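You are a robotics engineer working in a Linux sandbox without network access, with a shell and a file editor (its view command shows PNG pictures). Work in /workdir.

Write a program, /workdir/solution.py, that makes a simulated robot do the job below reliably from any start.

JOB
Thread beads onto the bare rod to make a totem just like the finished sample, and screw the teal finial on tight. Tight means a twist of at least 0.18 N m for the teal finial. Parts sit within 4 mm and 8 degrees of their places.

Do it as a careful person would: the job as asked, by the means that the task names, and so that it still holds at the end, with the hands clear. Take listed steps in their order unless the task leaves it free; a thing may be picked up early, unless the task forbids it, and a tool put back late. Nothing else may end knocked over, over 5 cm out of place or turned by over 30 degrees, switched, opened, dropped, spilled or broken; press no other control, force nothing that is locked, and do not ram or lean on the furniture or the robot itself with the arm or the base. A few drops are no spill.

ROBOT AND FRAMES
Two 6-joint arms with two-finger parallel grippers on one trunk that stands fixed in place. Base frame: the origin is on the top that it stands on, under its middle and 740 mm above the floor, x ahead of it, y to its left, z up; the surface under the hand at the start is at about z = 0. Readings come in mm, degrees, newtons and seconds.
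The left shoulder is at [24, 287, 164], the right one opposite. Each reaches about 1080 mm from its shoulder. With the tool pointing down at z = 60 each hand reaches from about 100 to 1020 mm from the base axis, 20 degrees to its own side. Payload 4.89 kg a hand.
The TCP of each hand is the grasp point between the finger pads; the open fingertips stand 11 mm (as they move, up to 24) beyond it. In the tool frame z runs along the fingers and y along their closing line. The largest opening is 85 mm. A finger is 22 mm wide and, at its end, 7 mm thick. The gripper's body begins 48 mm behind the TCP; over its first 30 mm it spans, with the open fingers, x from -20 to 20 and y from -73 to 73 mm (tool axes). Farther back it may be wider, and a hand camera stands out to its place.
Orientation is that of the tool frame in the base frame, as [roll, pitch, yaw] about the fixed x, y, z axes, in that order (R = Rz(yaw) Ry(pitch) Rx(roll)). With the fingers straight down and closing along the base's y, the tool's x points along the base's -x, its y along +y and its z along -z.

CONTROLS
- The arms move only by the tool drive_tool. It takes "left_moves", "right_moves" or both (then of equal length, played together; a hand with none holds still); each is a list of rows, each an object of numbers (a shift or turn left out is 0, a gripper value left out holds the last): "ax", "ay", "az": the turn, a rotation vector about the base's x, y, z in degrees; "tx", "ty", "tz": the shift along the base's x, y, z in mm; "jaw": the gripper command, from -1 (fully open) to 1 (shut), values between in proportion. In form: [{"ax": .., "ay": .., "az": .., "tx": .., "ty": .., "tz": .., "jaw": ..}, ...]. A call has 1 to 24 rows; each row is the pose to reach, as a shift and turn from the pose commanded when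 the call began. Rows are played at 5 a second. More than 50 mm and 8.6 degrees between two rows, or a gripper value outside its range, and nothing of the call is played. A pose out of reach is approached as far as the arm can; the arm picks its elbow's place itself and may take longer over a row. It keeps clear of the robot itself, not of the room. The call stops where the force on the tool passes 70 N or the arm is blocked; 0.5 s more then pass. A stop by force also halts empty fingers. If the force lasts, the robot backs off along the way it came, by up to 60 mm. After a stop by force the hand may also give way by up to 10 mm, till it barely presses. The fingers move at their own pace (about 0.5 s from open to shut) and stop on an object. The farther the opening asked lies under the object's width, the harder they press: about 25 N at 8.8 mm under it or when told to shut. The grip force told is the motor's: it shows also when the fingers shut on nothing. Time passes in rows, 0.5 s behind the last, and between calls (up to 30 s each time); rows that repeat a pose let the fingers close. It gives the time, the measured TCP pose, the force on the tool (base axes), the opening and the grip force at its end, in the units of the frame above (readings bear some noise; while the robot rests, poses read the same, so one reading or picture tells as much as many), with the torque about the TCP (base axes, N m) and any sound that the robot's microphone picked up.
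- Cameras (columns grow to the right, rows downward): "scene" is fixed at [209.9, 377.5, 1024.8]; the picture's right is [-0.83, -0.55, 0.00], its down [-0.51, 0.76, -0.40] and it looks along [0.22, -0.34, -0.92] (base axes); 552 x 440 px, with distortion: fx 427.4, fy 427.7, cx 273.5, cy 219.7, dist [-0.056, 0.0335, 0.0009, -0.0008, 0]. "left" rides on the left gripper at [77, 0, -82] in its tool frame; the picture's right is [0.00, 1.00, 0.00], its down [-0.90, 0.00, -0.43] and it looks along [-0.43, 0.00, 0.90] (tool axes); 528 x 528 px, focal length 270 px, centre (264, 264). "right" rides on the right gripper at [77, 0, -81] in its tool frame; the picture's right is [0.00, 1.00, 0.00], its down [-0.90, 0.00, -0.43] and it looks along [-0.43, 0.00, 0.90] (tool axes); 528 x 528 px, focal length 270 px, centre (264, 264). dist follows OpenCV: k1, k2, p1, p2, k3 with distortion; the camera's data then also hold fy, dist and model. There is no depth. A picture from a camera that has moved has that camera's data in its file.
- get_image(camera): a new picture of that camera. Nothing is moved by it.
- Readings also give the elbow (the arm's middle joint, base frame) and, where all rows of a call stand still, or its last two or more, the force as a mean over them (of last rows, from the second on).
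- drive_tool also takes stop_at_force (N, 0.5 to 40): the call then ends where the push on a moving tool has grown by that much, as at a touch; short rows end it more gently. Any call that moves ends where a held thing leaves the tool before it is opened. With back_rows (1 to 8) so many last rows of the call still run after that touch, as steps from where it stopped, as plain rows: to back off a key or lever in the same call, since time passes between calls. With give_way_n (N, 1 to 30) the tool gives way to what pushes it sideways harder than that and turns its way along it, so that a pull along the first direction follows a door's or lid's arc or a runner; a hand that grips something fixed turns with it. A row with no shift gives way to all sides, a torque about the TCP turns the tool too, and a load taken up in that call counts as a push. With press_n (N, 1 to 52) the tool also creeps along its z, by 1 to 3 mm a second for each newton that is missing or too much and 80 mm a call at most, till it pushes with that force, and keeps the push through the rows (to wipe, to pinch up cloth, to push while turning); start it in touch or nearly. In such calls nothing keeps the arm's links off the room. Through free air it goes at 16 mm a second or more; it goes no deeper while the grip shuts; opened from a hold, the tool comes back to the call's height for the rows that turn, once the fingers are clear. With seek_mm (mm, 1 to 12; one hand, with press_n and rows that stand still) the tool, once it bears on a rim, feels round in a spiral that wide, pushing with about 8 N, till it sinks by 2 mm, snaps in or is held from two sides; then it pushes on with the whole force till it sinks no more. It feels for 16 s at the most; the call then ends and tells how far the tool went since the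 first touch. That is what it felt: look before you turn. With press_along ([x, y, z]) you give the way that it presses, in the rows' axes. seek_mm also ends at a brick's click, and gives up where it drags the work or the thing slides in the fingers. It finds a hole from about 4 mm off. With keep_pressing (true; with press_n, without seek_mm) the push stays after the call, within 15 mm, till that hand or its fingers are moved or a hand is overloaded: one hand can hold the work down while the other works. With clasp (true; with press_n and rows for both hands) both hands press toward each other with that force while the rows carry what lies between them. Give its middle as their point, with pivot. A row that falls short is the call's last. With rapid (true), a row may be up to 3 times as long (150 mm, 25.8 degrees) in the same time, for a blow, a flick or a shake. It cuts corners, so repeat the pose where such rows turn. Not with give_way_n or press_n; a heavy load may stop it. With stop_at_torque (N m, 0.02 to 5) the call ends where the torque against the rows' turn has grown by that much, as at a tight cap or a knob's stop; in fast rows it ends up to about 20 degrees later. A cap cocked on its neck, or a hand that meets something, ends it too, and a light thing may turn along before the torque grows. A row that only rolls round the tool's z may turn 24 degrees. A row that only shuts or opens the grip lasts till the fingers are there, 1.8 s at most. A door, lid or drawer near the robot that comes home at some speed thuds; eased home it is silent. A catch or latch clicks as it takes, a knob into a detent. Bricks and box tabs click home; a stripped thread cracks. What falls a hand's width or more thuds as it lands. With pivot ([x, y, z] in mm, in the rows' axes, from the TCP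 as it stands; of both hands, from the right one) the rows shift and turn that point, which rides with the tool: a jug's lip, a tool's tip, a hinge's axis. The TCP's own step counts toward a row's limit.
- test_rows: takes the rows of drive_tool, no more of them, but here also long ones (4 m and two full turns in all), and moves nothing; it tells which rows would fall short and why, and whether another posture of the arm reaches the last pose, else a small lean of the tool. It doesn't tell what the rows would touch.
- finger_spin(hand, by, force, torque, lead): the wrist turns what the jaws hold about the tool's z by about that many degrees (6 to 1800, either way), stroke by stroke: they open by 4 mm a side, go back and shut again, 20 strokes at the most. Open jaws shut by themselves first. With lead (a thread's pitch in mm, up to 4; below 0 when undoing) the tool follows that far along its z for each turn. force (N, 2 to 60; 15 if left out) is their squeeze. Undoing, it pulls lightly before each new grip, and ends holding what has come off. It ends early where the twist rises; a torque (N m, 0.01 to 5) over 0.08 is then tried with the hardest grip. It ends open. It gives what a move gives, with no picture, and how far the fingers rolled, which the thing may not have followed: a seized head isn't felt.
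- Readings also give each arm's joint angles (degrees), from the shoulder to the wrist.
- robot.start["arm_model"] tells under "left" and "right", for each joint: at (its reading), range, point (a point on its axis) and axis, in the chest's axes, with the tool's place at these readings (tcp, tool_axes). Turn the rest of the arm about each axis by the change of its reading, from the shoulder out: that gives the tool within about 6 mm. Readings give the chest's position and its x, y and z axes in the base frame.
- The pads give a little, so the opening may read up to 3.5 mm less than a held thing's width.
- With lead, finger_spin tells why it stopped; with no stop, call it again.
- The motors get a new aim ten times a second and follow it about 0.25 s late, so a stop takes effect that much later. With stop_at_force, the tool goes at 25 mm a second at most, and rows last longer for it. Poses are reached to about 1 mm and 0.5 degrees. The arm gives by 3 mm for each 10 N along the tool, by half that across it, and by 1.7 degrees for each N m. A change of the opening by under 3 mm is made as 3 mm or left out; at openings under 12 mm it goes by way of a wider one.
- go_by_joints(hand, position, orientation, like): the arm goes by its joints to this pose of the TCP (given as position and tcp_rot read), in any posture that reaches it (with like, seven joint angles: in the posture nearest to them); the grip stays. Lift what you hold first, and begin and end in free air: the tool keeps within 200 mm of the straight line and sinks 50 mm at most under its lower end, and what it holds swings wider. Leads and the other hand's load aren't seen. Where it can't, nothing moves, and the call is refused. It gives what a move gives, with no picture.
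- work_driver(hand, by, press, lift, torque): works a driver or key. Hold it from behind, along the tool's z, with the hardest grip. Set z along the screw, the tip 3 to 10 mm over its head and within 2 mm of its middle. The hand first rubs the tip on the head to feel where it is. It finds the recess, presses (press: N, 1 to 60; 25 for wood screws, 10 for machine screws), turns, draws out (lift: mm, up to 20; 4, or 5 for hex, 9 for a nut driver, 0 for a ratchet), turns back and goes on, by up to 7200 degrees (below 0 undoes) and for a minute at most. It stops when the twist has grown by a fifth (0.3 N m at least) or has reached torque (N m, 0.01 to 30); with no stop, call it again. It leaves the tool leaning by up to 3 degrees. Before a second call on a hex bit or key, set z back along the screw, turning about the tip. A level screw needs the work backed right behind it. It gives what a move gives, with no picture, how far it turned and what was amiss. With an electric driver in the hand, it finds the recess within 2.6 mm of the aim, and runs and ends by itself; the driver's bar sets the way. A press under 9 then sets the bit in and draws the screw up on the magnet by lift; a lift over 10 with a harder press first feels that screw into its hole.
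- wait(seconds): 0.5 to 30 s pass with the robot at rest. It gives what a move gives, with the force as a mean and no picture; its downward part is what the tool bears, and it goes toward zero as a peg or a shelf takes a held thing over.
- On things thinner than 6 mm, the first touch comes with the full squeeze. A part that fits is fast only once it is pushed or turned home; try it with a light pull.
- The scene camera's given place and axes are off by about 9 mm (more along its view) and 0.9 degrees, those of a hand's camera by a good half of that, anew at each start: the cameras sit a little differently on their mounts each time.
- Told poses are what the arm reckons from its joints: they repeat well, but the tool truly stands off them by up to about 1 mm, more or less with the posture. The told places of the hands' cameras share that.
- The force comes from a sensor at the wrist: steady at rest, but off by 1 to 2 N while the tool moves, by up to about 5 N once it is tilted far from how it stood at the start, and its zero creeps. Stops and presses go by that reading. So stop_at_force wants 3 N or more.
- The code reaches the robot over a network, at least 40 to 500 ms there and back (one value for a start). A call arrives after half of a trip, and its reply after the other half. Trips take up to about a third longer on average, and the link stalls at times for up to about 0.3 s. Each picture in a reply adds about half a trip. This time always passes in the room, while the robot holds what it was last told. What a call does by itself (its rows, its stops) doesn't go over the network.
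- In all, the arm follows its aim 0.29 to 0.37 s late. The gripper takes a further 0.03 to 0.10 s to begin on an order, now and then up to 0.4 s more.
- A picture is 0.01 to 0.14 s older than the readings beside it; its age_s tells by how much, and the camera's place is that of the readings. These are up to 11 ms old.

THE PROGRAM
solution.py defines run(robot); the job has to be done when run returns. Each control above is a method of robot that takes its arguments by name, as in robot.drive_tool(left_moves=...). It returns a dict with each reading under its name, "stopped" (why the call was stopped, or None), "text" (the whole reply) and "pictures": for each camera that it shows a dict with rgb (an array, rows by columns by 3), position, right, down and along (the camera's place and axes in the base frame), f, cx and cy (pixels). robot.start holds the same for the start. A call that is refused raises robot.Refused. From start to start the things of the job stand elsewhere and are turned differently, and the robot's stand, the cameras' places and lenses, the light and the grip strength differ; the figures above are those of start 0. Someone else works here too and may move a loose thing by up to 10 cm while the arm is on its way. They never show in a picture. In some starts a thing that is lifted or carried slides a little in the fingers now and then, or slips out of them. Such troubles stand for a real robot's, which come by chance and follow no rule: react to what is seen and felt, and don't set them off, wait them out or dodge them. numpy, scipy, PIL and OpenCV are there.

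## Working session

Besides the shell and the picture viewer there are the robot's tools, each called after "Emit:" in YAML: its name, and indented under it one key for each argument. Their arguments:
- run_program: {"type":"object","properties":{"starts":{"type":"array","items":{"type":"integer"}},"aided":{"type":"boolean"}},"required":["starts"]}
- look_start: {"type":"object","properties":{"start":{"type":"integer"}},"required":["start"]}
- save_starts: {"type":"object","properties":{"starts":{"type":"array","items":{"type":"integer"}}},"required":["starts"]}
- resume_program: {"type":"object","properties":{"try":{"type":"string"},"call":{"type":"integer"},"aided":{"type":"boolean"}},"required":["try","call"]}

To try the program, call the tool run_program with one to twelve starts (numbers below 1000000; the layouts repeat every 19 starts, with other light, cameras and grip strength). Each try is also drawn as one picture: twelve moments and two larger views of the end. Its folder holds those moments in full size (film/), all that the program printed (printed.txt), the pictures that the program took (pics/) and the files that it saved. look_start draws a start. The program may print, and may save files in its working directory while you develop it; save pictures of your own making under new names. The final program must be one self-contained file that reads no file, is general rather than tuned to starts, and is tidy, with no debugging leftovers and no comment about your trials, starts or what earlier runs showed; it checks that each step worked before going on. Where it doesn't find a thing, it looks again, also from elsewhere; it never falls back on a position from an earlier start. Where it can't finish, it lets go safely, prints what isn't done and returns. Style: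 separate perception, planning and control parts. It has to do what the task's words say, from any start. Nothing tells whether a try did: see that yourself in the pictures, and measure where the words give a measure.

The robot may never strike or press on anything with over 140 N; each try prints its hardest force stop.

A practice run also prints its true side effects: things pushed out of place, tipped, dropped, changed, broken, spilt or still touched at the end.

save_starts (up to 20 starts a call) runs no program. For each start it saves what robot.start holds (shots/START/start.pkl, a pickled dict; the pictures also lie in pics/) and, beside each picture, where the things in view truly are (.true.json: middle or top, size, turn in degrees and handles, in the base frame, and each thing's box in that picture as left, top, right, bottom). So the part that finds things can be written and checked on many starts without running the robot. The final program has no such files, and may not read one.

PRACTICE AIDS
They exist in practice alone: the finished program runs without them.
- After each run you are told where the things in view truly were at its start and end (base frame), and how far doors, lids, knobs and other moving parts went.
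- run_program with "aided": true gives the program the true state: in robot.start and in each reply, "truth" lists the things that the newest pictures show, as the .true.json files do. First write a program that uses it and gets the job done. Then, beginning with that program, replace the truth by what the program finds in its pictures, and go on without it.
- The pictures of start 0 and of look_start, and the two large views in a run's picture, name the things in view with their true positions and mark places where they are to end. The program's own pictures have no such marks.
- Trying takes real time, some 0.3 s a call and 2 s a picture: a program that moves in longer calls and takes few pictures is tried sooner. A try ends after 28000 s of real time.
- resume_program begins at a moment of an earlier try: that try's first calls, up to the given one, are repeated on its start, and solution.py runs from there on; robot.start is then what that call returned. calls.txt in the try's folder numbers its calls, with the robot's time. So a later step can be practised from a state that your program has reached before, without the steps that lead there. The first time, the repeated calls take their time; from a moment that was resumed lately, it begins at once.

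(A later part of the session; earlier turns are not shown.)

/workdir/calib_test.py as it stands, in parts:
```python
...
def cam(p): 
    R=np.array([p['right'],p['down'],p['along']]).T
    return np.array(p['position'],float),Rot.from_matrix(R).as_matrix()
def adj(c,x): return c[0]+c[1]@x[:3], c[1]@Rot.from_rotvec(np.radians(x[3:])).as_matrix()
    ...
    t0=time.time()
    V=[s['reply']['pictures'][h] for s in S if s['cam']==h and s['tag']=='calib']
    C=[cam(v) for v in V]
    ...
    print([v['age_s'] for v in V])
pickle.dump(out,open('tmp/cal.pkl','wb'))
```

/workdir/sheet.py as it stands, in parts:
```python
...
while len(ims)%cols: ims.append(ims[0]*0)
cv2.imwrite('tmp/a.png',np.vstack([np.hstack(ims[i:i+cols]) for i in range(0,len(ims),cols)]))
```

```bash
cd /workdir; python3 - <<'EOF'
s=open('calib_test.py').read().split("    def resid2")[0]
s+='''
    def rays2(c,uv,y):
        n=(uv-263.5-y[2:4])/(f*(1+y[0]/100)); n=n*(1+y[1]/100*(n*n).sum(1,keepdims=True)+y[4]/100*(n*n).sum(1,keepdims=True)**2)
        d=np.c_[n,np.ones(len(uv))]@c[1].T; return d/np.linalg.norm(d,axis=1)[:,None]
    for free in [[0],[1],[0,1],[0,1,2,3],[0,1,2,3,4]]:
        def resid3(z):
            y=np.zeros(5); y[free]=z[6:]
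            A=[adj(c,z[:6]) for c in C]; r=[]
            for i,j,a,b in M:
                da,db=rays2(A[i],a,y),rays2(A[j],b,y); n=np.cross(da,db); n/=np.linalg.norm(n,axis=1)[:,None]
                r.append(n@(A[i][0]-A[j][0]))
            return np.concatenate(r)
        r=least_squares(resid3,np.r_[x,np.zeros(len(free))],loss='cauchy',f_scale=.4); print(free,np.round(r.x,2),np.median(abs(r.fun)),r.cost)
'''
open('calib_test.py','w').write(s)
EOF
python3 calib_test.py runs/004_start0/shots.pkl
```

```text
left [3347, 1966, 1847, 810, 1049, 951, 388] [316, 280, 227, 71, 106, 58, 147, 118, 116, 71, 82, 73, 77, 78, 88, 86, 61, 48, 47, 36, 30]
[-2.85  0.75  0.18 -0.16 -0.35 -0.11] med 0.6867586319990957 4.479459878118473 2.2288618087768555
[0] [-2.83  0.82  0.22 -0.16 -0.35 -0.11 -0.17] 0.6921077947027373 370.04133022349976
[1] [-2.84  0.82 -0.09 -0.15 -0.35 -0.11 -0.15] 0.6979531575807745 370.03158433633763
[0, 1] [-2.83  0.83  0.04 -0.16 -0.35 -0.11 -0.09 -0.09] 0.6963569279718199 370.0079545350195
[0, 1, 2, 3] [-2.78  0.77  0.47 -0.3  -0.26 -0.17  0.1   0.18  0.42  0.81] 0.6734929027055852 368.5581674623023
[0, 1, 2, 3, 4] [-2.78  0.77  0.47 -0.3  -0.26 -0.17  0.1   0.17  0.42  0.81  0.  ] 0.6732433888866707 368.55813054772995
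right [3249, 2078, 2387, 820, 1094, 1117, 595] [366, 442, 378, 122, 145, 119, 134, 99, 104, 74, 153, 138, 168, 108, 130, 158, 96, 152, 86, 68, 83]
[ 3.23  7.13  0.83 -0.41 -0.26  0.32] med 0.5496708118246771 6.2035494198875964 2.313110113143921
[0] [ 3.23  7.11  0.84 -0.41 -0.26  0.33  0.05] 0.5419053930406292 471.87292041559226
[1] [ 3.24  7.19  0.74 -0.4  -0.26  0.32 -0.07] 0.5456967717726035 471.80902333611994
[0, 1] [ 3.24  7.17  0.29 -0.37 -0.26  0.31  0.35 -0.27] 0.5387866942425126 471.30284654159163
[0, 1, 2, 3] [ 3.36  7.24  0.55 -0.45 -0.19  0.26  0.49 -0.15  0.42  0.58] 0.5353308445525293 468.9677081100523
[0, 1, 2, 3, 4] [ 3.37  7.24  0.58 -0.45 -0.19  0.26  0.54 -0.    0.42  0.6  -0.12] 0.5339180783531928 468.86074384367504
```

```bash
cd /workdir; cat > meas.py <<'EOF'
import pickle,numpy as np,cv2
from scipy.spatial.transform import Rotation as Rot
S=pickle.load(open('runs/004_start0/shots.pkl','rb')); CAL=pickle.load(open('tmp/cal.pkl','rb'))
def cam(p,x): 
    R=Rot.from_matrix(np.array([p['right'],p['down'],p['along']]).T).as_matrix()
    return np.array(p['position'],float)+R@x[:3],R@Rot.from_rotvec(np.radians(x[3:])).as_matrix()
def proj(c,X):
    Y=(X-c[0])@c[1]; return Y[...,:2]/Y[...,2:]*270.5+263.5
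def rect(i,o,w,z0,z1,k,u=None,grid=10,gain=1):
    s=S[i]; p=s['reply']['pictures'][s['cam']]; c=cam(p,CAL[s['cam']])
    o=np.array([*o,0.])
    if u is None:
        d=o-c[0]; u=np.array([d[1],-d[0],0]); u/=np.linalg.norm(u)
    a,z=np.meshgrid(np.arange(-w,w,1/k),np.arange(z1,z0,-1/k))
    G=o+a[...,None]*np.array(u)+z[...,None]*[0,0,1]
    uv=proj(c,G).astype(np.float32)
    im=cv2.remap(p['rgb'][:,:,::-1],uv[...,0],uv[...,1],cv2.INTER_CUBIC)
    im=(255*(im/255)**(1/gain)).astype(np.uint8)
    for zz in range(int(np.ceil(z0/grid))*grid,int(z1),grid):
        y=int(round((z1-zz)*k)); cv2.putText(im,str(zz),(0,y+4),0,.4,(0,0,255),1)
        for aa in range(-int(w//grid)*grid,int(w),grid): cv2.circle(im,(int(round((aa+w)*k)),y),1,(255,0,255) if aa else (0,255,255),-1)
    print(i,'cam',np.round(c[0],1),'dist',np.linalg.norm((o-c[0])[:2]))
    return im
def hs(l):
    H=max(i.shape[0] for i in l); return np.hstack([np.pad(i,((0,H-i.shape[0]),(0,0),(0,0))) for i in l])
if __name__=='__main__':
    cv2.imwrite('tmp/a.png',hs([rect(17,(597,-199),35,80,200,7,gain=1.5),rect(18,(597,-199),35,180,300,7,gain=1.5),rect(19,(597,-199),35,260,365,8,gain=1.5),rect(21,(334,23),15,250,310,14,grid=5)]))
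    cv2.imwrite('tmp/b.png',hs([rect(14,(400,200),120,390,720,3,u=(1,0,0),gain=2),rect(15,(400,200),90,390,720,3,u=(1,0,0),gain=2),rect(16,(400,200),90,390,720,3,u=(1,0,0),gain=2)]))
EOF
python3 meas.py
```

```text
17 cam [ 462.4 -290.5  153.7] dist 162.744211044704
18 cam [ 462.4 -290.7  244.1] dist 162.85605865792593
19 cam [ 462.6 -290.6  343.9] dist 162.63524481383604
21 cam [274.1 -76.7 341.1] dist 116.29411606599858
14 cam [ 397.6 -122.6  583.2] dist 322.57764314173863
15 cam [ 397.5 -122.8  583.1] dist 322.7760402252925
16 cam [ 397.5 -122.8  583.1] dist 322.7760402252925
```

View /workdir/tmp/a.png

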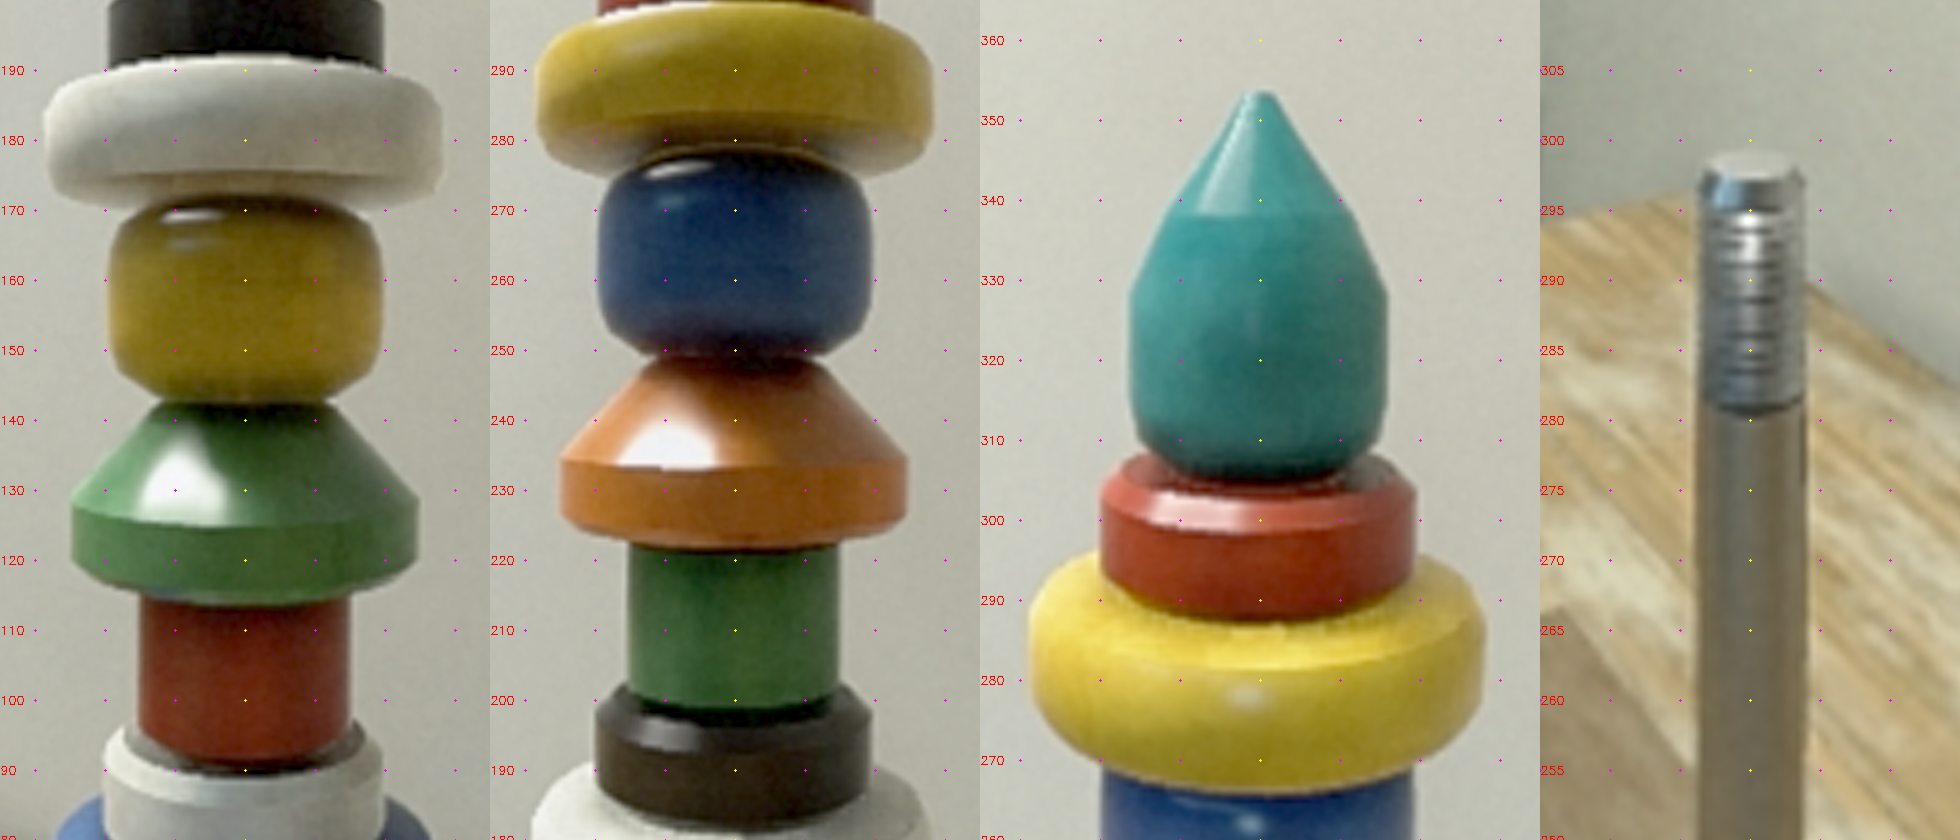

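View /workdir/tmp/b.png

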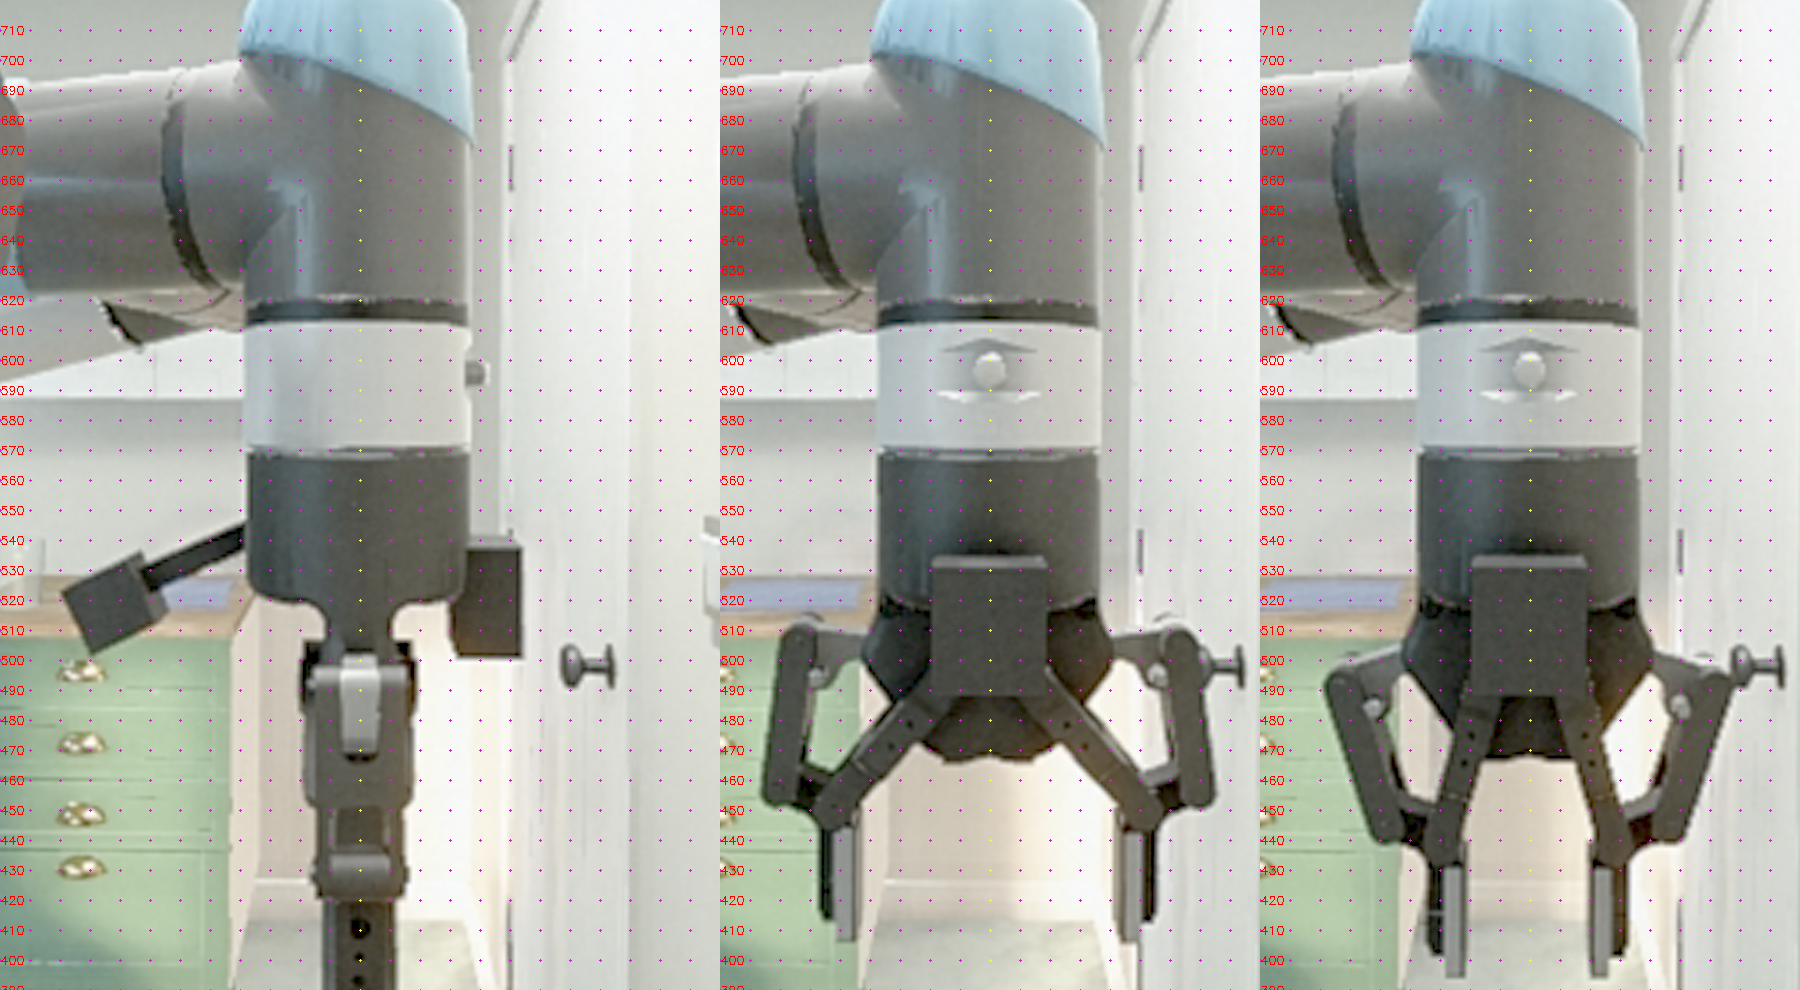

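```bash
cd /workdir; python3 - <<'EOF'
from meas import *
a=rect(23,(0,0),160,-20,420,2,u=(1,0,0),grid=20,gain=1.6)
b=rect(22,(334,23),80,-30,110,4,gain=1.5)
c=rect(17,(597,-199),80,10,110,4,gain=1.5)
cv2.imwrite('tmp/a.png',hs([a,np.vstack([b,c])]))
# wall / table edges from start 0
s=S[7]; p=s['reply']['pictures']['right']; c=cam(p,CAL['right'])
EOF
```

```text
23 cam [ 238.2 -221.4  350.3] dist 325.15027459089305
22 cam [ 360.6 -138.1  152.7] dist 163.2534391003986
17 cam [ 462.4 -290.5  153.7] dist 162.744211044704
```

View /workdir/tmp/a.png

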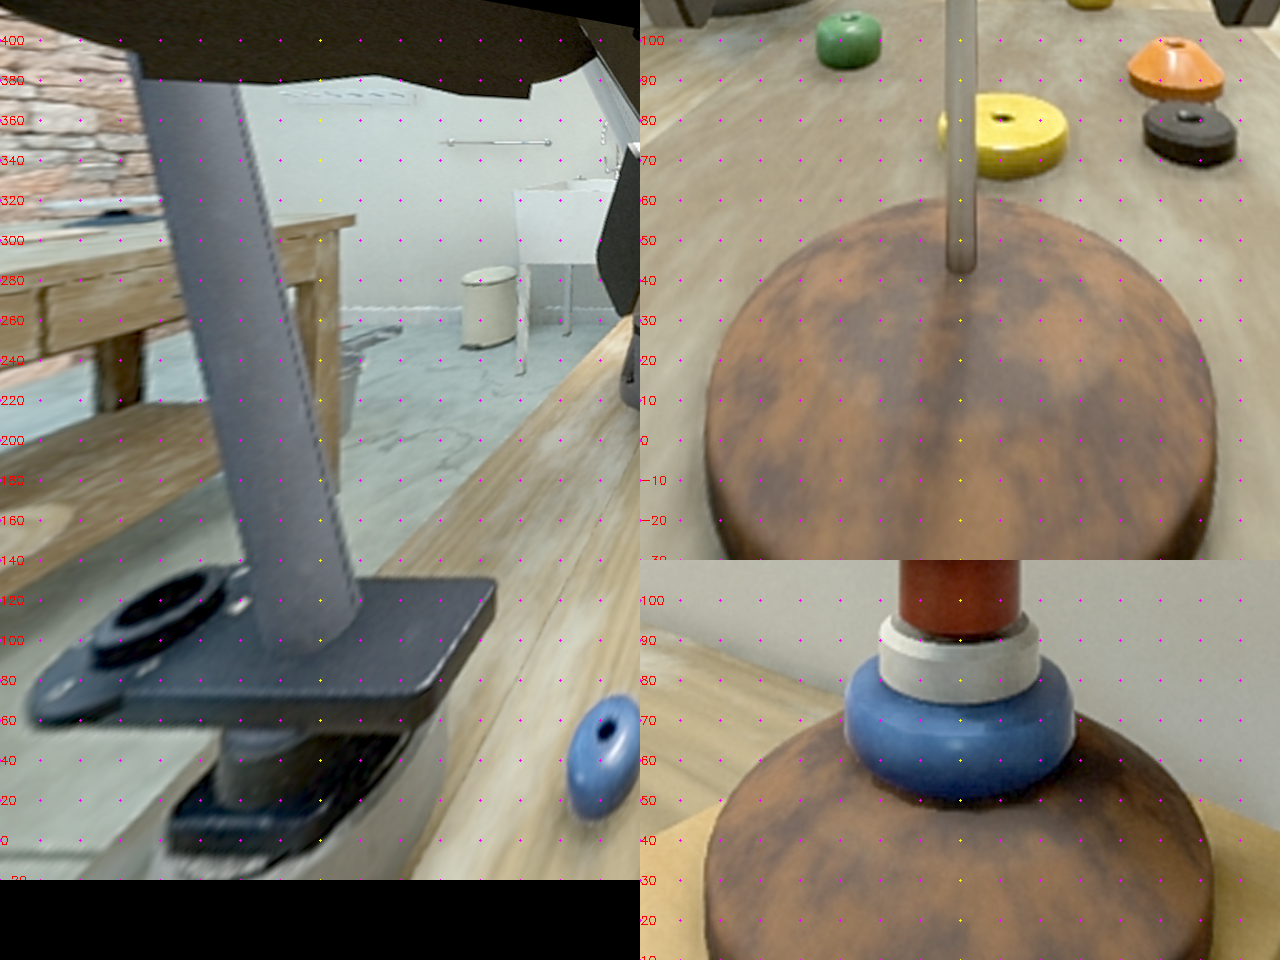

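```bash
mkdir -p /workdir/src; cd /workdir/src; cat > a_base.py <<'EOF'
"""Thread beads onto the bare rod to copy the sample totem, then screw the finial on tight.

Lengths are in mm, angles in degrees and forces in N; places are in the robot's base frame.
The file has four parts: the kit and shared geometry, perception, planning and control.
"""
import itertools
from dataclasses import dataclass, field, replace

import cv2
import numpy as np
from scipy.optimize import least_squares
from scipy.spatial.transform import Rotation

# =====================================================================================
# The kit and shared geometry
# =====================================================================================

UP = np.array([0.0, 0.0, 1.0])
SIDES = ("left", "right")


@dataclass(frozen=True)
class Shape:
    """A turned part: its outline as (radius, height) corners and the height to grip it at."""
    name: str
    outline: tuple
    grip_height: float
    reversible: bool = True

    @property
    def radius(self):
        return max(r for r, _ in self.outline)

    @property
    def height(self):
        return self.outline[-1][1]


DISC = Shape("disc", ((24.0, 0), (28.1, 3.5), (28.1, 11.5), (24.0, 15)), 7.5)
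RING = Shape("ring", ((17.2, 0), (19.7, 2.5), (19.7, 11.5), (17.2, 14)), 7.0)
DRUM = Shape("drum", ((13.5, 0), (15.1, 1.6), (15.1, 22.4), (13.5, 24)), 12.0)
BALL = Shape("ball", ((11.5, 0), (17.5, 4.0), (19.5, 9.0), (19.5, 19.0), (17.5, 24.0), (11.5, 28)), 14.0)
CONE = Shape("cone", ((23.3, 0), (24.6, 1.3), (24.6, 9.0), (11.0, 24)), 5.5, False)
FINIAL = Shape("finial", ((12.0, 0), (16.1, 5.0), (16.1, 22.0), (11.3, 34.0), (2.0, 47)), 13.5, False)
FOOT = Shape("foot", ((58.0, 0), (60.0, 2.0), (60.0, 14.0), (26.0, 32)), 0.0, False)
BEAD_SHAPES = (DISC, RING, DRUM, BALL, CONE)
HOLE_RADIUS = 5.2
ROD_RADIUS = 3.9
ROD_HEIGHT = 286.0
BOARD_SIZE = np.array([320.0, 740.0, 12.0])
FINIAL_COLOUR = "teal"


def unit(v):
    return v / np.linalg.norm(v, axis=-1, keepdims=True)


def turn(rotation_vector):
    """The matrix (or matrices) of a rotation vector in degrees."""
    return Rotation.from_rotvec(rotation_vector, degrees=True).as_matrix()


def turn_between(start, end):
    """The rotation vector that takes one frame to another."""
    return Rotation.from_matrix(end @ np.swapaxes(start, -1, -2)).as_rotvec(degrees=True)


def angle_between(a, b):
    return np.degrees(np.arccos(np.clip(np.sum(unit(a) * unit(b), axis=-1), -1, 1)))


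def shortest_turn(a, b):
    """The smallest rotation that takes direction a to direction b."""
    return Rotation.align_vectors([b], [a])[0].as_matrix()


def cross_axes(axis):
    """Two directions square to an axis; the first points as far down as it can."""
    first = axis * axis[2] - UP
    first = unit(first) if np.linalg.norm(first) > 1e-3 else np.array([1.0, 0.0, 0.0])
    first = unit(first - axis * (first @ axis))
    return first, np.cross(axis, first)


def heading(degrees):
    """The level direction (or directions) at an angle from the base's x."""
    angle = np.radians(degrees)
    return np.stack([np.cos(angle), np.sin(angle), np.zeros_like(angle)], axis=-1)


def grid(*values):
    return np.array(list(itertools.product(*values)), dtype=float)


@dataclass(frozen=True, eq=False)
class Pose:
    """A place and a frame, whose columns are its axes."""
    place: np.ndarray
    frame: np.ndarray

    def shifted(self, shift):
        return Pose(self.place + shift, self.frame)


@dataclass(eq=False)
class Part:
    """A bead, the finial or a foot; its axis runs from its underside to its top."""
    colour: str
    shape: Shape
    centre: np.ndarray
    axis: np.ndarray

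    @property
    def kind(self):
        return self.colour, self.shape

    @property
    def name(self):
        return f"{self.colour} {self.shape.name}"

    @property
    def tilt(self):
        return float(angle_between(self.axis, UP))

    def at_height(self, height):
        return self.centre + self.axis * (height - self.shape.height / 2)

    def circle(self, radius, height, count):
        first, second = cross_axes(self.axis)
        ring = heading(np.arange(count) * 360.0 / count)
        return self.at_height(height) + radius * (ring[:, :1] * first + ring[:, 1:2] * second)

    def surface(self, count=48):
        return np.concatenate([self.circle(r, h, count) for r, h in self.shape.outline])

    def relative_to(self, pose):
        return replace(self, centre=(self.centre - pose.place) @ pose.frame, axis=self.axis @ pose.frame)

    def carried_by(self, pose):
        return replace(self, centre=pose.place + pose.frame @ self.centre, axis=pose.frame @ self.axis)


def standing(colour, shape, place, level):
    """A part that stands upright on a surface at the given level."""
    return Part(colour, shape, np.array([place[0], place[1], level + shape.height / 2]), UP)


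@dataclass
class Board:
    centre: np.ndarray
    yaw: float

    def beyond_edges(self, points):
        """How far points lie outside the two pairs of edges, seen from above."""
        axes = heading(np.array([self.yaw, self.yaw + 90.0]))[:, :2]
        return np.abs((points[..., :2] - self.centre) @ axes.T) - BOARD_SIZE[:2] / 2

    def level(self, points):
        """The height of what lies under points: the board or the table."""
        return np.where(self.beyond_edges(points).max(axis=-1) < 0, BOARD_SIZE[2], 0.0)

    def distance(self, points):
        """The signed distance from points to the board and the table."""
        edges = self.beyond_edges(points)
        x, y, z = edges[..., 0], edges[..., 1], points[..., 2] - BOARD_SIZE[2]
        outside = np.sqrt(np.maximum(x, 0) ** 2 + np.maximum(y, 0) ** 2 + np.maximum(z, 0) ** 2)
        return np.minimum(outside + np.minimum(np.maximum(np.maximum(x, y), z), 0), points[..., 2])


@dataclass
class Scene:
    """What is known of the table."""
    board: Board = None
    foot: Part = None
    sample: np.ndarray = None
    loose: list = field(default_factory=list)
    stack: list = field(default_factory=list)
    clutter: list = field(default_factory=list)

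    @property
    def rod_tip(self):
        return self.foot.at_height(ROD_HEIGHT)

    @property
    def stack_top(self):
        return self.foot.at_height(FOOT.height + sum(shape.height for _, shape in self.stack))

    def threaded(self):
        """The beads on the rod, as parts."""
        levels = self.foot.at_height(FOOT.height)[2] + np.cumsum([0] + [s.height for _, s in self.stack])
        return [standing(*kind, self.foot.centre, level) for kind, level in zip(self.stack, levels)]


class Trouble(Exception):
    """A step did not work; the message says what was seen or felt."""


EOF
cat > c_plan.py <<'EOF'
# =====================================================================================
# Planning: kinematics, clearance, grasps and routes
# =====================================================================================

FULL_OPENING = 85.0
PAD_HALF_WIDTH = 11.0
GRIP_SLACK = 13.0
HOVER = 60.0
ABOVE_ROD = 7.0
BACK_OFF = 65.0
TALLEST = 365.0
UPRIGHT_LEANS = (0, 12, 25, 39, 44, 48, -20, -40, -52, -57, -61)
THREADING_LEAN = 39.0


def fingertip(opening):
    """How far the fingertips stand beyond the TCP; the fingers swing on 57 mm links."""
    return np.sqrt(57.15 ** 2 - (opening / 2 - 5.0) ** 2) - 32.1


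def tool_frames(axis, forward, lean):
    """Tool frames that come down on an axis, leaning toward forward with the camera underneath."""
    angle = np.radians(np.asarray(lean, dtype=float))[..., None]
    z = -axis * np.cos(angle) + forward * np.sin(angle)
    x = -forward * np.cos(angle) - axis * np.sin(angle)
    return np.stack([x, np.cross(z, x), z], axis=-1)


def hand_outline(opening):
    """Points on the hand in the tool frame, each with the distance it has to keep."""
    tip, half = fingertip(opening), opening / 2
    rim = heading(np.arange(0, 360, 30)) * 38 - 99 * UP
    mirrored = [
        (grid((-11, 0, 11), (half, half + 7), (tip,)), 0.6),
        (grid((-11, 0, 11), (half, half + 13), (tip - 7, tip - 18, tip - 32)), 1.5),
        (grid((-15, 0, 15), (half + 14, half + 32), (tip - 44,)), 3.0),
        (grid((-20, 20), (half + 12,), (tip - 52,)), 3.0),
        (grid((-14, 14), (half / 2 + 52,), (tip / 2 - 56,)), 4.0),
        (grid((-20, 20), (48, 71), (-70, -98)), 4.0),
        (grid((-20, 0, 20), (8, 26), (-48,)), 3.0),
    ]
    groups = mirrored + [(points * [1, -1, 1], keep) for points, keep in mirrored] + [
        (grid((-54,), (-17, -8, 0, 8, 17), (-81, -118)), 4.0),
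        (np.array([(x, y, z) for x, z in ((89, -82), (99, -103), (65, -94)) for y in (-14, 0, 14)]), 4.0),
        (rim, 4.0),
        (grid((0,), (0,), np.arange(-125, -276, -25)), 48.0),
    ]
    return (np.concatenate([points for points, _ in groups]),
            np.concatenate([np.full(len(points), keep) for points, keep in groups]))


def segment_distance(points, start, end):
    """Distances from n sets of points to n line segments."""
    along = (end - start)[:, None]
    offset = points - start[:, None]
    share = np.clip(np.sum(offset * along, axis=-1) / np.sum(along * along, axis=-1), 0, 1)
    return np.linalg.norm(offset - share[..., None] * along, axis=-1)


def cylinder_distance(points, cylinders):
    """The signed distance from points to the nearest of the cylinders (start, end, radius)."""
    flat = points.reshape(-1, 3).astype(np.float32)
    nearest = np.full(len(flat), 1e3, dtype=np.float32)
    for start, end, radius in cylinders:
        near = np.flatnonzero(flat[:, 2] < max(start[2], end[2]) + radius + 110)
        offset = flat[near] - np.float32((start + end) / 2)
        along = offset @ np.float32(unit(end - start))
        side = np.sqrt(np.maximum(np.einsum("ij,ij->i", offset, offset) - along ** 2, 0)) - radius
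        cap = np.abs(along) - np.float32(np.linalg.norm(end - start) / 2)
        distance = np.hypot(np.maximum(side, 0), np.maximum(cap, 0)) + np.minimum(np.maximum(side, cap), 0)
        nearest[near] = np.minimum(nearest[near], distance)
    return nearest.reshape(points.shape[:-1])


def cylinder_round(part, margin):
    return part.at_height(0), part.at_height(part.shape.height), part.shape.radius + margin


class Arm:
    """Closed-form kinematics of one six-joint arm in its elbow-up posture."""
    UPPER, FORE, WRIST, TOOL = 425.0, 392.0, 100.0, 242.0
    UPPER_OFFSET, FORE_OFFSET, WRIST_OFFSET = 138.0, 7.0, 134.0
    MOVING = [0, 1, 3, 4, 5, 6]

    def __init__(self, model, chest):
        self.base = np.array(model["point"][0]) + chest
        self.mirror = np.sign(model["axis"][0][2])
        self.limits = np.array(model["range"])[self.MOVING] + [6.0, -6.0]
        self.limits[4] = 24.0, 156.0

    def skeleton(self, joints):
        """The arm's joint centres, its TCP and its tool frame, for n sets of joint angles."""
        q = np.radians(joints).T[..., None]
        out = heading(self.mirror * joints[:, 0])
        inward = self.mirror * np.cross(UP, out)

        def raised(angle):
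            return out * np.sin(angle) + UP * np.cos(angle)

        shoulder = self.base + self.UPPER_OFFSET * inward
        upper_end = shoulder + self.UPPER * raised(q[1])
        elbow = upper_end - (self.UPPER_OFFSET - self.FORE_OFFSET) * inward
        fore_end = elbow + self.FORE * raised(q[1] + q[2])
        bend = fore_end + (self.WRIST_OFFSET - self.FORE_OFFSET) * inward
        link = raised(np.pi / 2 + q[1] + q[2] - q[3])
        wrist = bend + self.WRIST * link
        z = raised(np.pi + q[1] + q[2] - q[3]) * np.sin(q[4]) + inward * np.cos(q[4])
        x = -link * np.cos(q[5]) - self.mirror * np.cross(z, link) * np.sin(q[5])
        return dict(shoulder=shoulder, upper_end=upper_end, elbow=elbow, fore_end=fore_end, bend=bend,
                    wrist=wrist, tcp=wrist + self.TOOL * z, frame=np.stack([x, np.cross(z, x), z], axis=-1))

    def pose(self, joints):
        bones = self.skeleton(joints[None])
        return Pose(bones["tcp"][0], bones["frame"][0])

    def solve(self, places, frames):
        """Joint angles for n poses, and which of them lie well within reach."""
        x, z = frames[..., 0], frames[..., 2]
        wrist = places - self.TOOL * z - self.base
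        offset = self.WRIST_OFFSET / np.hypot(wrist[:, 0], wrist[:, 1])
        bearing = np.degrees(np.arctan2(wrist[:, 1], wrist[:, 0]) - self.mirror * np.arcsin(np.minimum(offset, 1)))
        out = heading(bearing)
        left = np.cross(UP, out)
        link = unit(np.cross(z, left) + 1e-9)
        reach = wrist - self.WRIST * link
        radial, rise = np.sum(reach * out, axis=1), reach[:, 2]
        bent = (radial ** 2 + rise ** 2 - self.UPPER ** 2 - self.FORE ** 2) / (2 * self.UPPER * self.FORE)
        elbow = np.arccos(np.clip(bent, -1, 1))
        lift = np.arctan2(radial, rise) - np.arctan2(self.FORE * np.sin(elbow), self.UPPER + self.FORE * np.cos(elbow))
        pitch = np.pi / 2 + lift + elbow - np.arctan2(np.sum(link * out, axis=1), link[:, 2])
        swing = np.arccos(np.clip(self.mirror * np.sum(z * left, axis=1), -1, 1))
        roll = self.mirror * np.arctan2(np.sum(np.cross(x, link) * z, axis=1), -np.sum(link * x, axis=1))
        joints = np.column_stack([self.mirror * bearing, np.degrees([lift, elbow, pitch, swing, roll]).T])
        joints[:, 3] = (joints[:, 3] + 76) % 360 - 76
        inside = np.all((joints >= self.limits[:, 0]) & (joints <= self.limits[:, 1]), axis=1)
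        return joints, inside & (offset < 0.75) & (bent < 0.94)

    def links(self, bones):
        """The links from the base to the wrist as (starts, ends, radius)."""
        base = np.broadcast_to(self.base, bones["tcp"].shape)
        inward = unit(bones["shoulder"] - base)
        return [(base * [1, 1, 0], base, 75.0),
                (base, bones["shoulder"] + 20 * inward, 64.0),
                (bones["shoulder"], bones["upper_end"], 56.0),
                (bones["upper_end"] + 20 * inward, bones["elbow"], 60.0),
                (bones["elbow"], bones["fore_end"], 42.0),
                (bones["fore_end"] - 28 * inward, bones["bend"], 43.0),
                (bones["bend"] - 28 * unit(bones["wrist"] - bones["bend"]), bones["wrist"], 43.0)]


@dataclass(eq=False)
class Grasp:
    """Where a hand shuts on a part, and how the part then lies in the tool frame."""
    side: str
    pose: Pose
    held: Part
    opening: float
    merit: float


class Planner:
    """Chooses poses and routes that keep clear of the scene and of the robot itself."""
    MAST = [(np.array([-160.0, 0, 65]), np.array([72.0, 0, 65]), 54.0),
            (np.array([0.0, 0, 0]), np.array([0.0, 0, 60]), 54.0),
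            (np.array([0.0, 0, 100]), np.array([-160.0, 0, 850]), 28.0)]
    LINK_MARGIN = 10.0
    SELF_MARGIN = 16.0
    TRAVEL_MARGIN = 14.0

    def __init__(self, start, scene, joints):
        self.arms = {side: Arm(start["arm_model"][side], start["chest position"]) for side in SIDES}
        self.scene = scene
        self.joints = joints
        self.random = np.random.default_rng(0)

    # ---- clearance

    def things(self, without=None):
        """What stands on the table, as cylinders."""
        scene = self.scene
        if scene.foot is None or scene.sample is None:
            return [(np.array([450.0, 0, 0]), np.array([450.0, 0, TALLEST]), 900.0)]
        foot, sample = scene.foot, np.append(scene.sample, 0.0)
        cylinders = [(foot.at_height(0), foot.at_height(20), FOOT.radius + 2),
                     (foot.at_height(0), foot.at_height(27), 48.0),
                     (foot.at_height(0), foot.at_height(FOOT.height), 36.0),
                     (foot.at_height(0), scene.rod_tip, ROD_RADIUS),
                     (sample, sample + 70 * UP, 102.0),
                     (sample, sample + TALLEST * UP, 38.0)]
        cylinders += [cylinder_round(bead, 1.0) for bead in scene.threaded()]
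        cylinders += [cylinder_round(part, 2.5) for part in scene.loose if part is not without]
        return cylinders + scene.clutter + self.MAST

    def other_arm(self, side):
        other = SIDES[1 - SIDES.index(side)]
        arm = self.arms[other]
        bones = arm.skeleton(self.joints[other][None])
        links = arm.links(bones) + [(bones["wrist"], bones["tcp"], 50.0)]
        cylinders = [(a[0] - r * unit(b[0] - a[0]), b[0] + r * unit(b[0] - a[0]), r + 20) for a, b, r in links]
        z = bones["frame"][0, :, 2]
        return cylinders + [(bones["tcp"][0] - 130 * z, bones["tcp"][0] + 40 * z, 115.0)]

    def clearance(self, side, joints, opening, held=None, without=None):
        """Spare room to the ground and to everything else, for n sets of joint angles."""
        arm = self.arms[side]
        bones = arm.skeleton(joints)
        outline, keep = hand_outline(opening)
        if held is not None:
            surface = held.surface(8)
            outline, keep = np.concatenate([outline, surface]), np.append(keep, np.zeros(len(surface)))
        hand = bones["tcp"][:, None] + outline @ bones["frame"].transpose(0, 2, 1)
        links = arm.links(bones)
        own = [segment_distance(hand, a, b) - keep - r for a, b, r in links[:3] + links[4:5]]
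        points, keeps = [hand], [keep]
        for (a, b, radius), count in zip(links[2:], (9, 4, 13, 6, 5)):
            points.append(a[:, None] + np.linspace(0, 1, count)[:, None] * (b - a)[:, None])
            keeps.append(np.full(count, radius + self.LINK_MARGIN))
        wrist = np.concatenate(points[-2:], axis=1)
        own += [segment_distance(wrist, a, b) - links[-1][2] - r for a, b, r in links[:3]]
        points, keep = np.concatenate(points, axis=1), np.concatenate(keeps)
        room = cylinder_distance(points, self.things(without) + self.other_arm(side)) - keep
        if self.scene.sample is not None:
            room = np.minimum(room, self.scene.sample[0] + 75 - points[..., 0] - keep)
        ground = points[..., 2] if self.scene.board is None else self.scene.board.distance(points)
        own_room = np.concatenate(own, axis=1).min(axis=1) - self.SELF_MARGIN
        return (ground - keep).min(axis=1), np.minimum(room.min(axis=1), own_room)

    def sweep(self, side, places, frames, shifts, opening, without=None):
        """For n poses, each visited at the given shifts: its joints and its least room (or -inf)."""
        arm, count = self.arms[side], len(places)
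        room, first = np.full(count, np.inf), None
        for shift in shifts:
            joints, reached = arm.solve(places + shift, frames)
            first = joints if first is None else first
            room[~reached | (np.abs(joints[:, 5] - first[:, 5]) > 90)] = -np.inf
            alive = np.flatnonzero(room >= 0)
            if len(alive):
                ground, things = self.clearance(side, joints[alive], opening, without=without)
                room[alive] = np.minimum(room[alive], np.where((ground >= 0) & (things >= 0), things, -np.inf))
        return first, room

    def strain(self, side, joints):
        """A cost for long joint travel and for awkward postures."""
        travel = np.abs(joints - self.joints[side]) @ [1.0, 1.0, 0.5, 0.4, 0.6, 0.5]
        awkward = (np.maximum(np.abs(joints[:, 4] - 90) - 35, 0) + np.maximum(joints[:, 2] - 135, 0)
                   + np.maximum(50 - joints[:, 2], 0) + 0.3 * np.maximum(np.abs(joints[:, 5]) - 140, 0))
        return travel / 60 + awkward / 6

    # ---- routes

    def leg(self, side, start, end, step):
        """Joint angles from start to end, spaced so that the hand moves about one step each time."""
        probe = self.arms[side].skeleton(np.linspace(start, end, 9))
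        length = np.linalg.norm(np.diff(probe["tcp"], axis=0), axis=1).max() * 8
        angle = np.linalg.norm(turn_between(probe["frame"][:-1], probe["frame"][1:]), axis=1).max() * 8
        return np.linspace(start, end, int(np.ceil(max(length / step, angle / (step * 0.175), 1))) + 1)

    def route(self, side, goal, opening, held=None, without=None):
        """The corners, as joint angles, of a clear route from where the arm is to a pose."""
        arm, start = self.arms[side], self.joints[side]
        end = arm.solve(goal.place[None], goal.frame[None])[0][0]

        def room(joints):
            return np.minimum(*self.clearance(side, joints, opening, held, without))

        def is_clear(a, b):
            steps = self.leg(side, a, b, 12.0)
            gone = np.arange(len(steps)) * 3.0
            needed = np.minimum(self.TRAVEL_MARGIN, np.minimum(
                room(a[None]) - 1 + gone * (a is start) + 99 * (a is not start),
                room(b[None]) - 1 + gone[::-1] * (b is end) + 99 * (b is not end)))
            return bool(np.all(room(steps) >= needed))

        if is_clear(start, end):
            return [start, end]
        exits, entries = self.stopovers(side, start), self.stopovers(side, end)
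        exits = [start] + [q for q in exits[room(exits) > self.TRAVEL_MARGIN] if is_clear(start, q)]
        entries = [end] + [q for q in entries[room(entries) > self.TRAVEL_MARGIN] if is_clear(q, end)]
        routes = [[start] + [q for q in (a, b) if q is not start and q is not end] + [end]
                  for a in exits for b in entries]
        routes.sort(key=lambda corners: self.route_length(side, corners))
        for corners in routes[1:150]:
            if all(is_clear(a, b) for a, b in zip(corners, corners[1:])):
                return corners
        detours = self.random.uniform([-40, -35, 50, 20, 60, -120], [70, 25, 120, 130, 120, 120], (80, 6))
        for via in detours[room(detours) > 40]:
            first = next((a for a in exits[::-1] if is_clear(a, via)), None)
            last = next((b for b in entries[::-1] if is_clear(via, b)), None) if first is not None else None
            if last is not None:
                return [start] + [q for q in (first, via, last) if q is not start and q is not end] + [end]
        raise Trouble(f"no clear route for the {side} hand")

    def stopovers(self, side, joints):
        """Joint angles for poses above and behind a given one, from near to far."""
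        arm = self.arms[side]
        pose = arm.pose(joints)
        back = -pose.frame[:, 2] * [1, 1, 0]
        back = unit(back) if np.linalg.norm(back) > 0.2 else unit((arm.base - pose.place) * [1, 1, 0])
        rises = [rise for rise in (40, 110, 220, 330, 420) if pose.place[2] + rise < 520]
        shifts = [60 * back, 120 * back + 30 * UP] + [rise * UP + away * back for rise in rises for away in (0, 80)]
        places = pose.place + np.array(shifts)
        found, reached = arm.solve(places, np.broadcast_to(pose.frame, (len(places), 3, 3)))
        return np.concatenate([found[reached], joints[None]])

    def route_length(self, side, corners):
        corners = np.array(corners)
        places = self.arms[side].skeleton(corners)["tcp"]
        return np.linalg.norm(np.diff(places, axis=0), axis=1).sum() + 60 * len(corners)

    # ---- places to look from

    def viewpoints(self, side, target, distance, slant, lens, unlike=(), held=None, opening=FULL_OPENING):
        """Poses, best first, whose camera sees a point at a slant from the vertical, over the fingers."""
        yaws, scales, slants = grid(np.arange(-180, 180, 15), (1.0, 1.3, 1.7), (slant, slant * 0.6)).T
        sight = tool_frames(UP, heading(yaws), slants)[..., 2]
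        frames = tool_frames(UP, heading(yaws), slants - 15)
        eyes = target - sight * (distance * scales)[:, None]
        places = eyes - frames @ lens
        joints, reached = self.arms[side].solve(places, frames)
        room = np.minimum(*self.clearance(side, joints, opening, held))
        line = target + (eyes - target)[:, None] * np.linspace(0.2, 1, 30)[:, None]
        blockers = [c for c in self.things() if cylinder_distance(target[None], [c])[0] > 8]
        open_view = cylinder_distance(line, blockers).min(axis=1)
        cost = self.strain(side, joints) + 8 * (scales - 1) + 3 * (slants != slant) + np.maximum(22 - open_view, 0) / 3
        for direction in unlike:
            cost += np.maximum(55 - angle_between(sight, direction), 0) / 5
        order = [i for i in np.argsort(cost) if reached[i] and room[i] > self.TRAVEL_MARGIN + 6]
        return [(cost[i], Pose(places[i], frames[i])) for i in order[:4]]

    # ---- grasps

    def grasps(self, part, leans, preferred):
        """Clear grasps of a loose part at the given leans from its axis, best first."""
        found = []
        for sign in (1, -1) if part.shape.reversible else (1,):
            facing = replace(part, axis=sign * part.axis)
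            first, second = cross_axes(facing.axis)
            around, lean = grid(np.arange(0, 360, 10), leans).T
            forward = heading(around)[:, :1] * first + heading(around)[:, 1:2] * second
            frames = tool_frames(facing.axis, forward, lean)
            usable = (frames[:, 2, 2] < -0.42) & (np.abs(frames[:, 2, 1]) < (0.55 if part.tilt < 45 else 0.2))
            if usable.any():
                found += self.placed_grasps(part, facing, frames[usable], np.abs(lean[usable] - preferred) / 12)
        return sorted(found, key=lambda grasp: -grasp.merit)

    def placed_grasps(self, part, facing, frames, cost):
        """Sets the pads as far over the part as the ground and its underside allow."""
        width = 2 * part.shape.radius
        tip = fingertip(width)
        across, depth = grid(np.arange(-8, 8.1, 1), np.arange(2.5, 11, 0.5)).T
        offsets = np.column_stack([across, np.zeros_like(across), tip - depth])
        corners = grid((-PAD_HALF_WIDTH, 0, PAD_HALF_WIDTH), np.outer((-1, 1), (width / 2, width / 2 + 7)).ravel(), (tip,))
        grip = facing.at_height(part.shape.grip_height)
        places = grip - offsets @ frames.transpose(0, 2, 1)
        tips = places[:, :, None] + (corners @ frames.transpose(0, 2, 1))[:, None]
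        free = ((self.scene.board.distance(tips).min(axis=-1) > 1.3)
                & (((tips - facing.at_height(0)) @ facing.axis).min(axis=-1) > 1.2))
        cover = np.minimum(PAD_HALF_WIDTH - np.abs(across), depth)
        best = np.argmax(np.where(free, cover + 0.05 * (depth - np.abs(across)), -1), axis=1)
        rows = np.flatnonzero(free[np.arange(len(frames)), best])
        places, frames, cover, cost = places[rows, best[rows]], frames[rows], cover[best[rows]], cost[rows]
        found = []
        for side, slack in itertools.product(SIDES, (GRIP_SLACK, GRIP_SLACK / 2)):
            if len(rows) == 0 or (slack < GRIP_SLACK and sum(grasp.side == side for grasp in found) > 5):
                continue
            rises = np.outer((0, 12, 28, HOVER), UP)
            joints, room = self.sweep(side, places, frames, rises, width + slack, without=part)
            merit = (np.minimum(room, 14) / 2.5 + np.minimum(cover, 7) - cost - self.strain(side, joints)
                     - 4 * (slack < GRIP_SLACK) - 6 * np.abs(frames[:, 2, 1]))
            for i in np.flatnonzero(room >= 0):
                pose = Pose(places[i], frames[i])
                found.append(Grasp(side, pose, facing.relative_to(pose), width + slack, merit[i]))
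        return found

    # ---- places to bring a held part to

    def deliveries(self, side, held, centre, axis, rises, without=None):
        """Clear tool poses, best first, that set a held part down with the given centre and axis."""
        yaws = np.arange(-180.0, 180.0, 10.0)
        frames = turn(np.outer(yaws, UP)) @ shortest_turn(held.axis, axis)
        return self.clear_deliveries(side, held, centre, frames, rises, without)

    def clear_deliveries(self, side, held, centre, frames, rises, without):
        places = centre - frames @ held.centre
        width = 2 * held.shape.radius
        away = -frames[:, :, 2]
        _, room = self.sweep(side, places, frames, [BACK_OFF * away * share for share in (0, 0.3, 0.6, 1)],
                             width + GRIP_SLACK, without)
        alive = np.flatnonzero(room >= 0)
        if len(alive) == 0:
            return []
        places, frames = places[alive], frames[alive]
        joints, room = self.sweep(side, places, frames, np.outer(rises[::-1], UP), width, without)
        low_joints = self.arms[side].solve(places, frames)[0]
        spare = self.clearance(side, self.arms[side].solve(places + 14 * UP, frames)[0], width, without=without)[1]
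        merit = np.minimum(spare, 6) - (self.strain(side, joints) + self.strain(side, low_joints))
        return [Pose(places[i], frames[i]) for i in np.argsort(-merit) if room[i] >= 0]

    def seatings(self, side, held, without=None):
        """Tool poses with a held bead down on the stack, reached along the rod from over its tip."""
        seat = self.scene.stack_top
        travel = self.scene.rod_tip[2] + ABOVE_ROD + 15 - seat[2]
        rises = np.linspace(0, travel, int(travel // 22) + 2)
        return self.deliveries(side, held, seat + held.shape.height / 2 * UP, UP, rises, without)

    def free_spots(self, near, without):
        """Roomy places on the board, best first."""
        board = self.scene.board
        local = grid(np.arange(-120, 121, 20), np.arange(-330, 331, 20), (0,))
        spots = local @ turn(board.yaw * UP).T + np.append(board.centre, BOARD_SIZE[2])
        room = cylinder_distance(spots + 5 * UP, self.things(without))
        tall = [np.linalg.norm(spots[:, :2] - place, axis=1) for place in (self.scene.foot.centre[:2], self.scene.sample)]
        cramped = [np.linalg.norm((spots - arm.base)[:, :2], axis=1) for arm in self.arms.values()]
        merit = (np.minimum(room, 90) + 0.3 * np.minimum(np.minimum(*tall), 220)
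                 + 0.3 * np.minimum(np.minimum(*cramped), 380) - 0.08 * np.linalg.norm(spots - near, axis=1))
        chosen = []
        for i in np.argsort(-merit):
            if room[i] > 40 and all(np.linalg.norm(spots[i] - spot) > 70 for spot in chosen):
                chosen.append(spots[i])
        return chosen[:5]


EOF
cd ..; cat > t_kin.py <<'EOF'
import pickle
exec(open('src/a_base.py').read()+open('src/c_plan.py').read())
d=pickle.load(open('shots/0/start.pkl','rb'))
S=pickle.load(open('runs/004_start0/shots.pkl','rb'))
for h in SIDES:
    A=Arm(d['arm_model'][h],np.array(d['chest position']))
    q=np.array([s['last'][h+'_joint angles'] for s in S])[:,A.MOVING]
    P=np.array([s['last'][h+'_position'] for s in S]); R=Rotation.from_euler('xyz',[s['last'][h+'_tcp_rot'] for s in S],degrees=True).as_matrix()
    b=A.skeleton(q); print(h,np.abs(b['tcp']-P).max(0),np.abs(turn_between(b['frame'],R)).max())
    j,ok=A.solve(P,R); print(np.round(np.abs(j-q).max(0),2),ok.mean())
EOF
python3 t_kin.py
```

```text
left [0.58449565 0.61335641 0.5194896 ] 0.10801925609801293
[0.08 0.13 0.1  0.06 0.08 0.06] 1.0
right [0.95888052 0.44045727 0.76523801] 0.12548913854199814
[0.18 0.11 0.12 0.21 0.17 0.23] 1.0
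```

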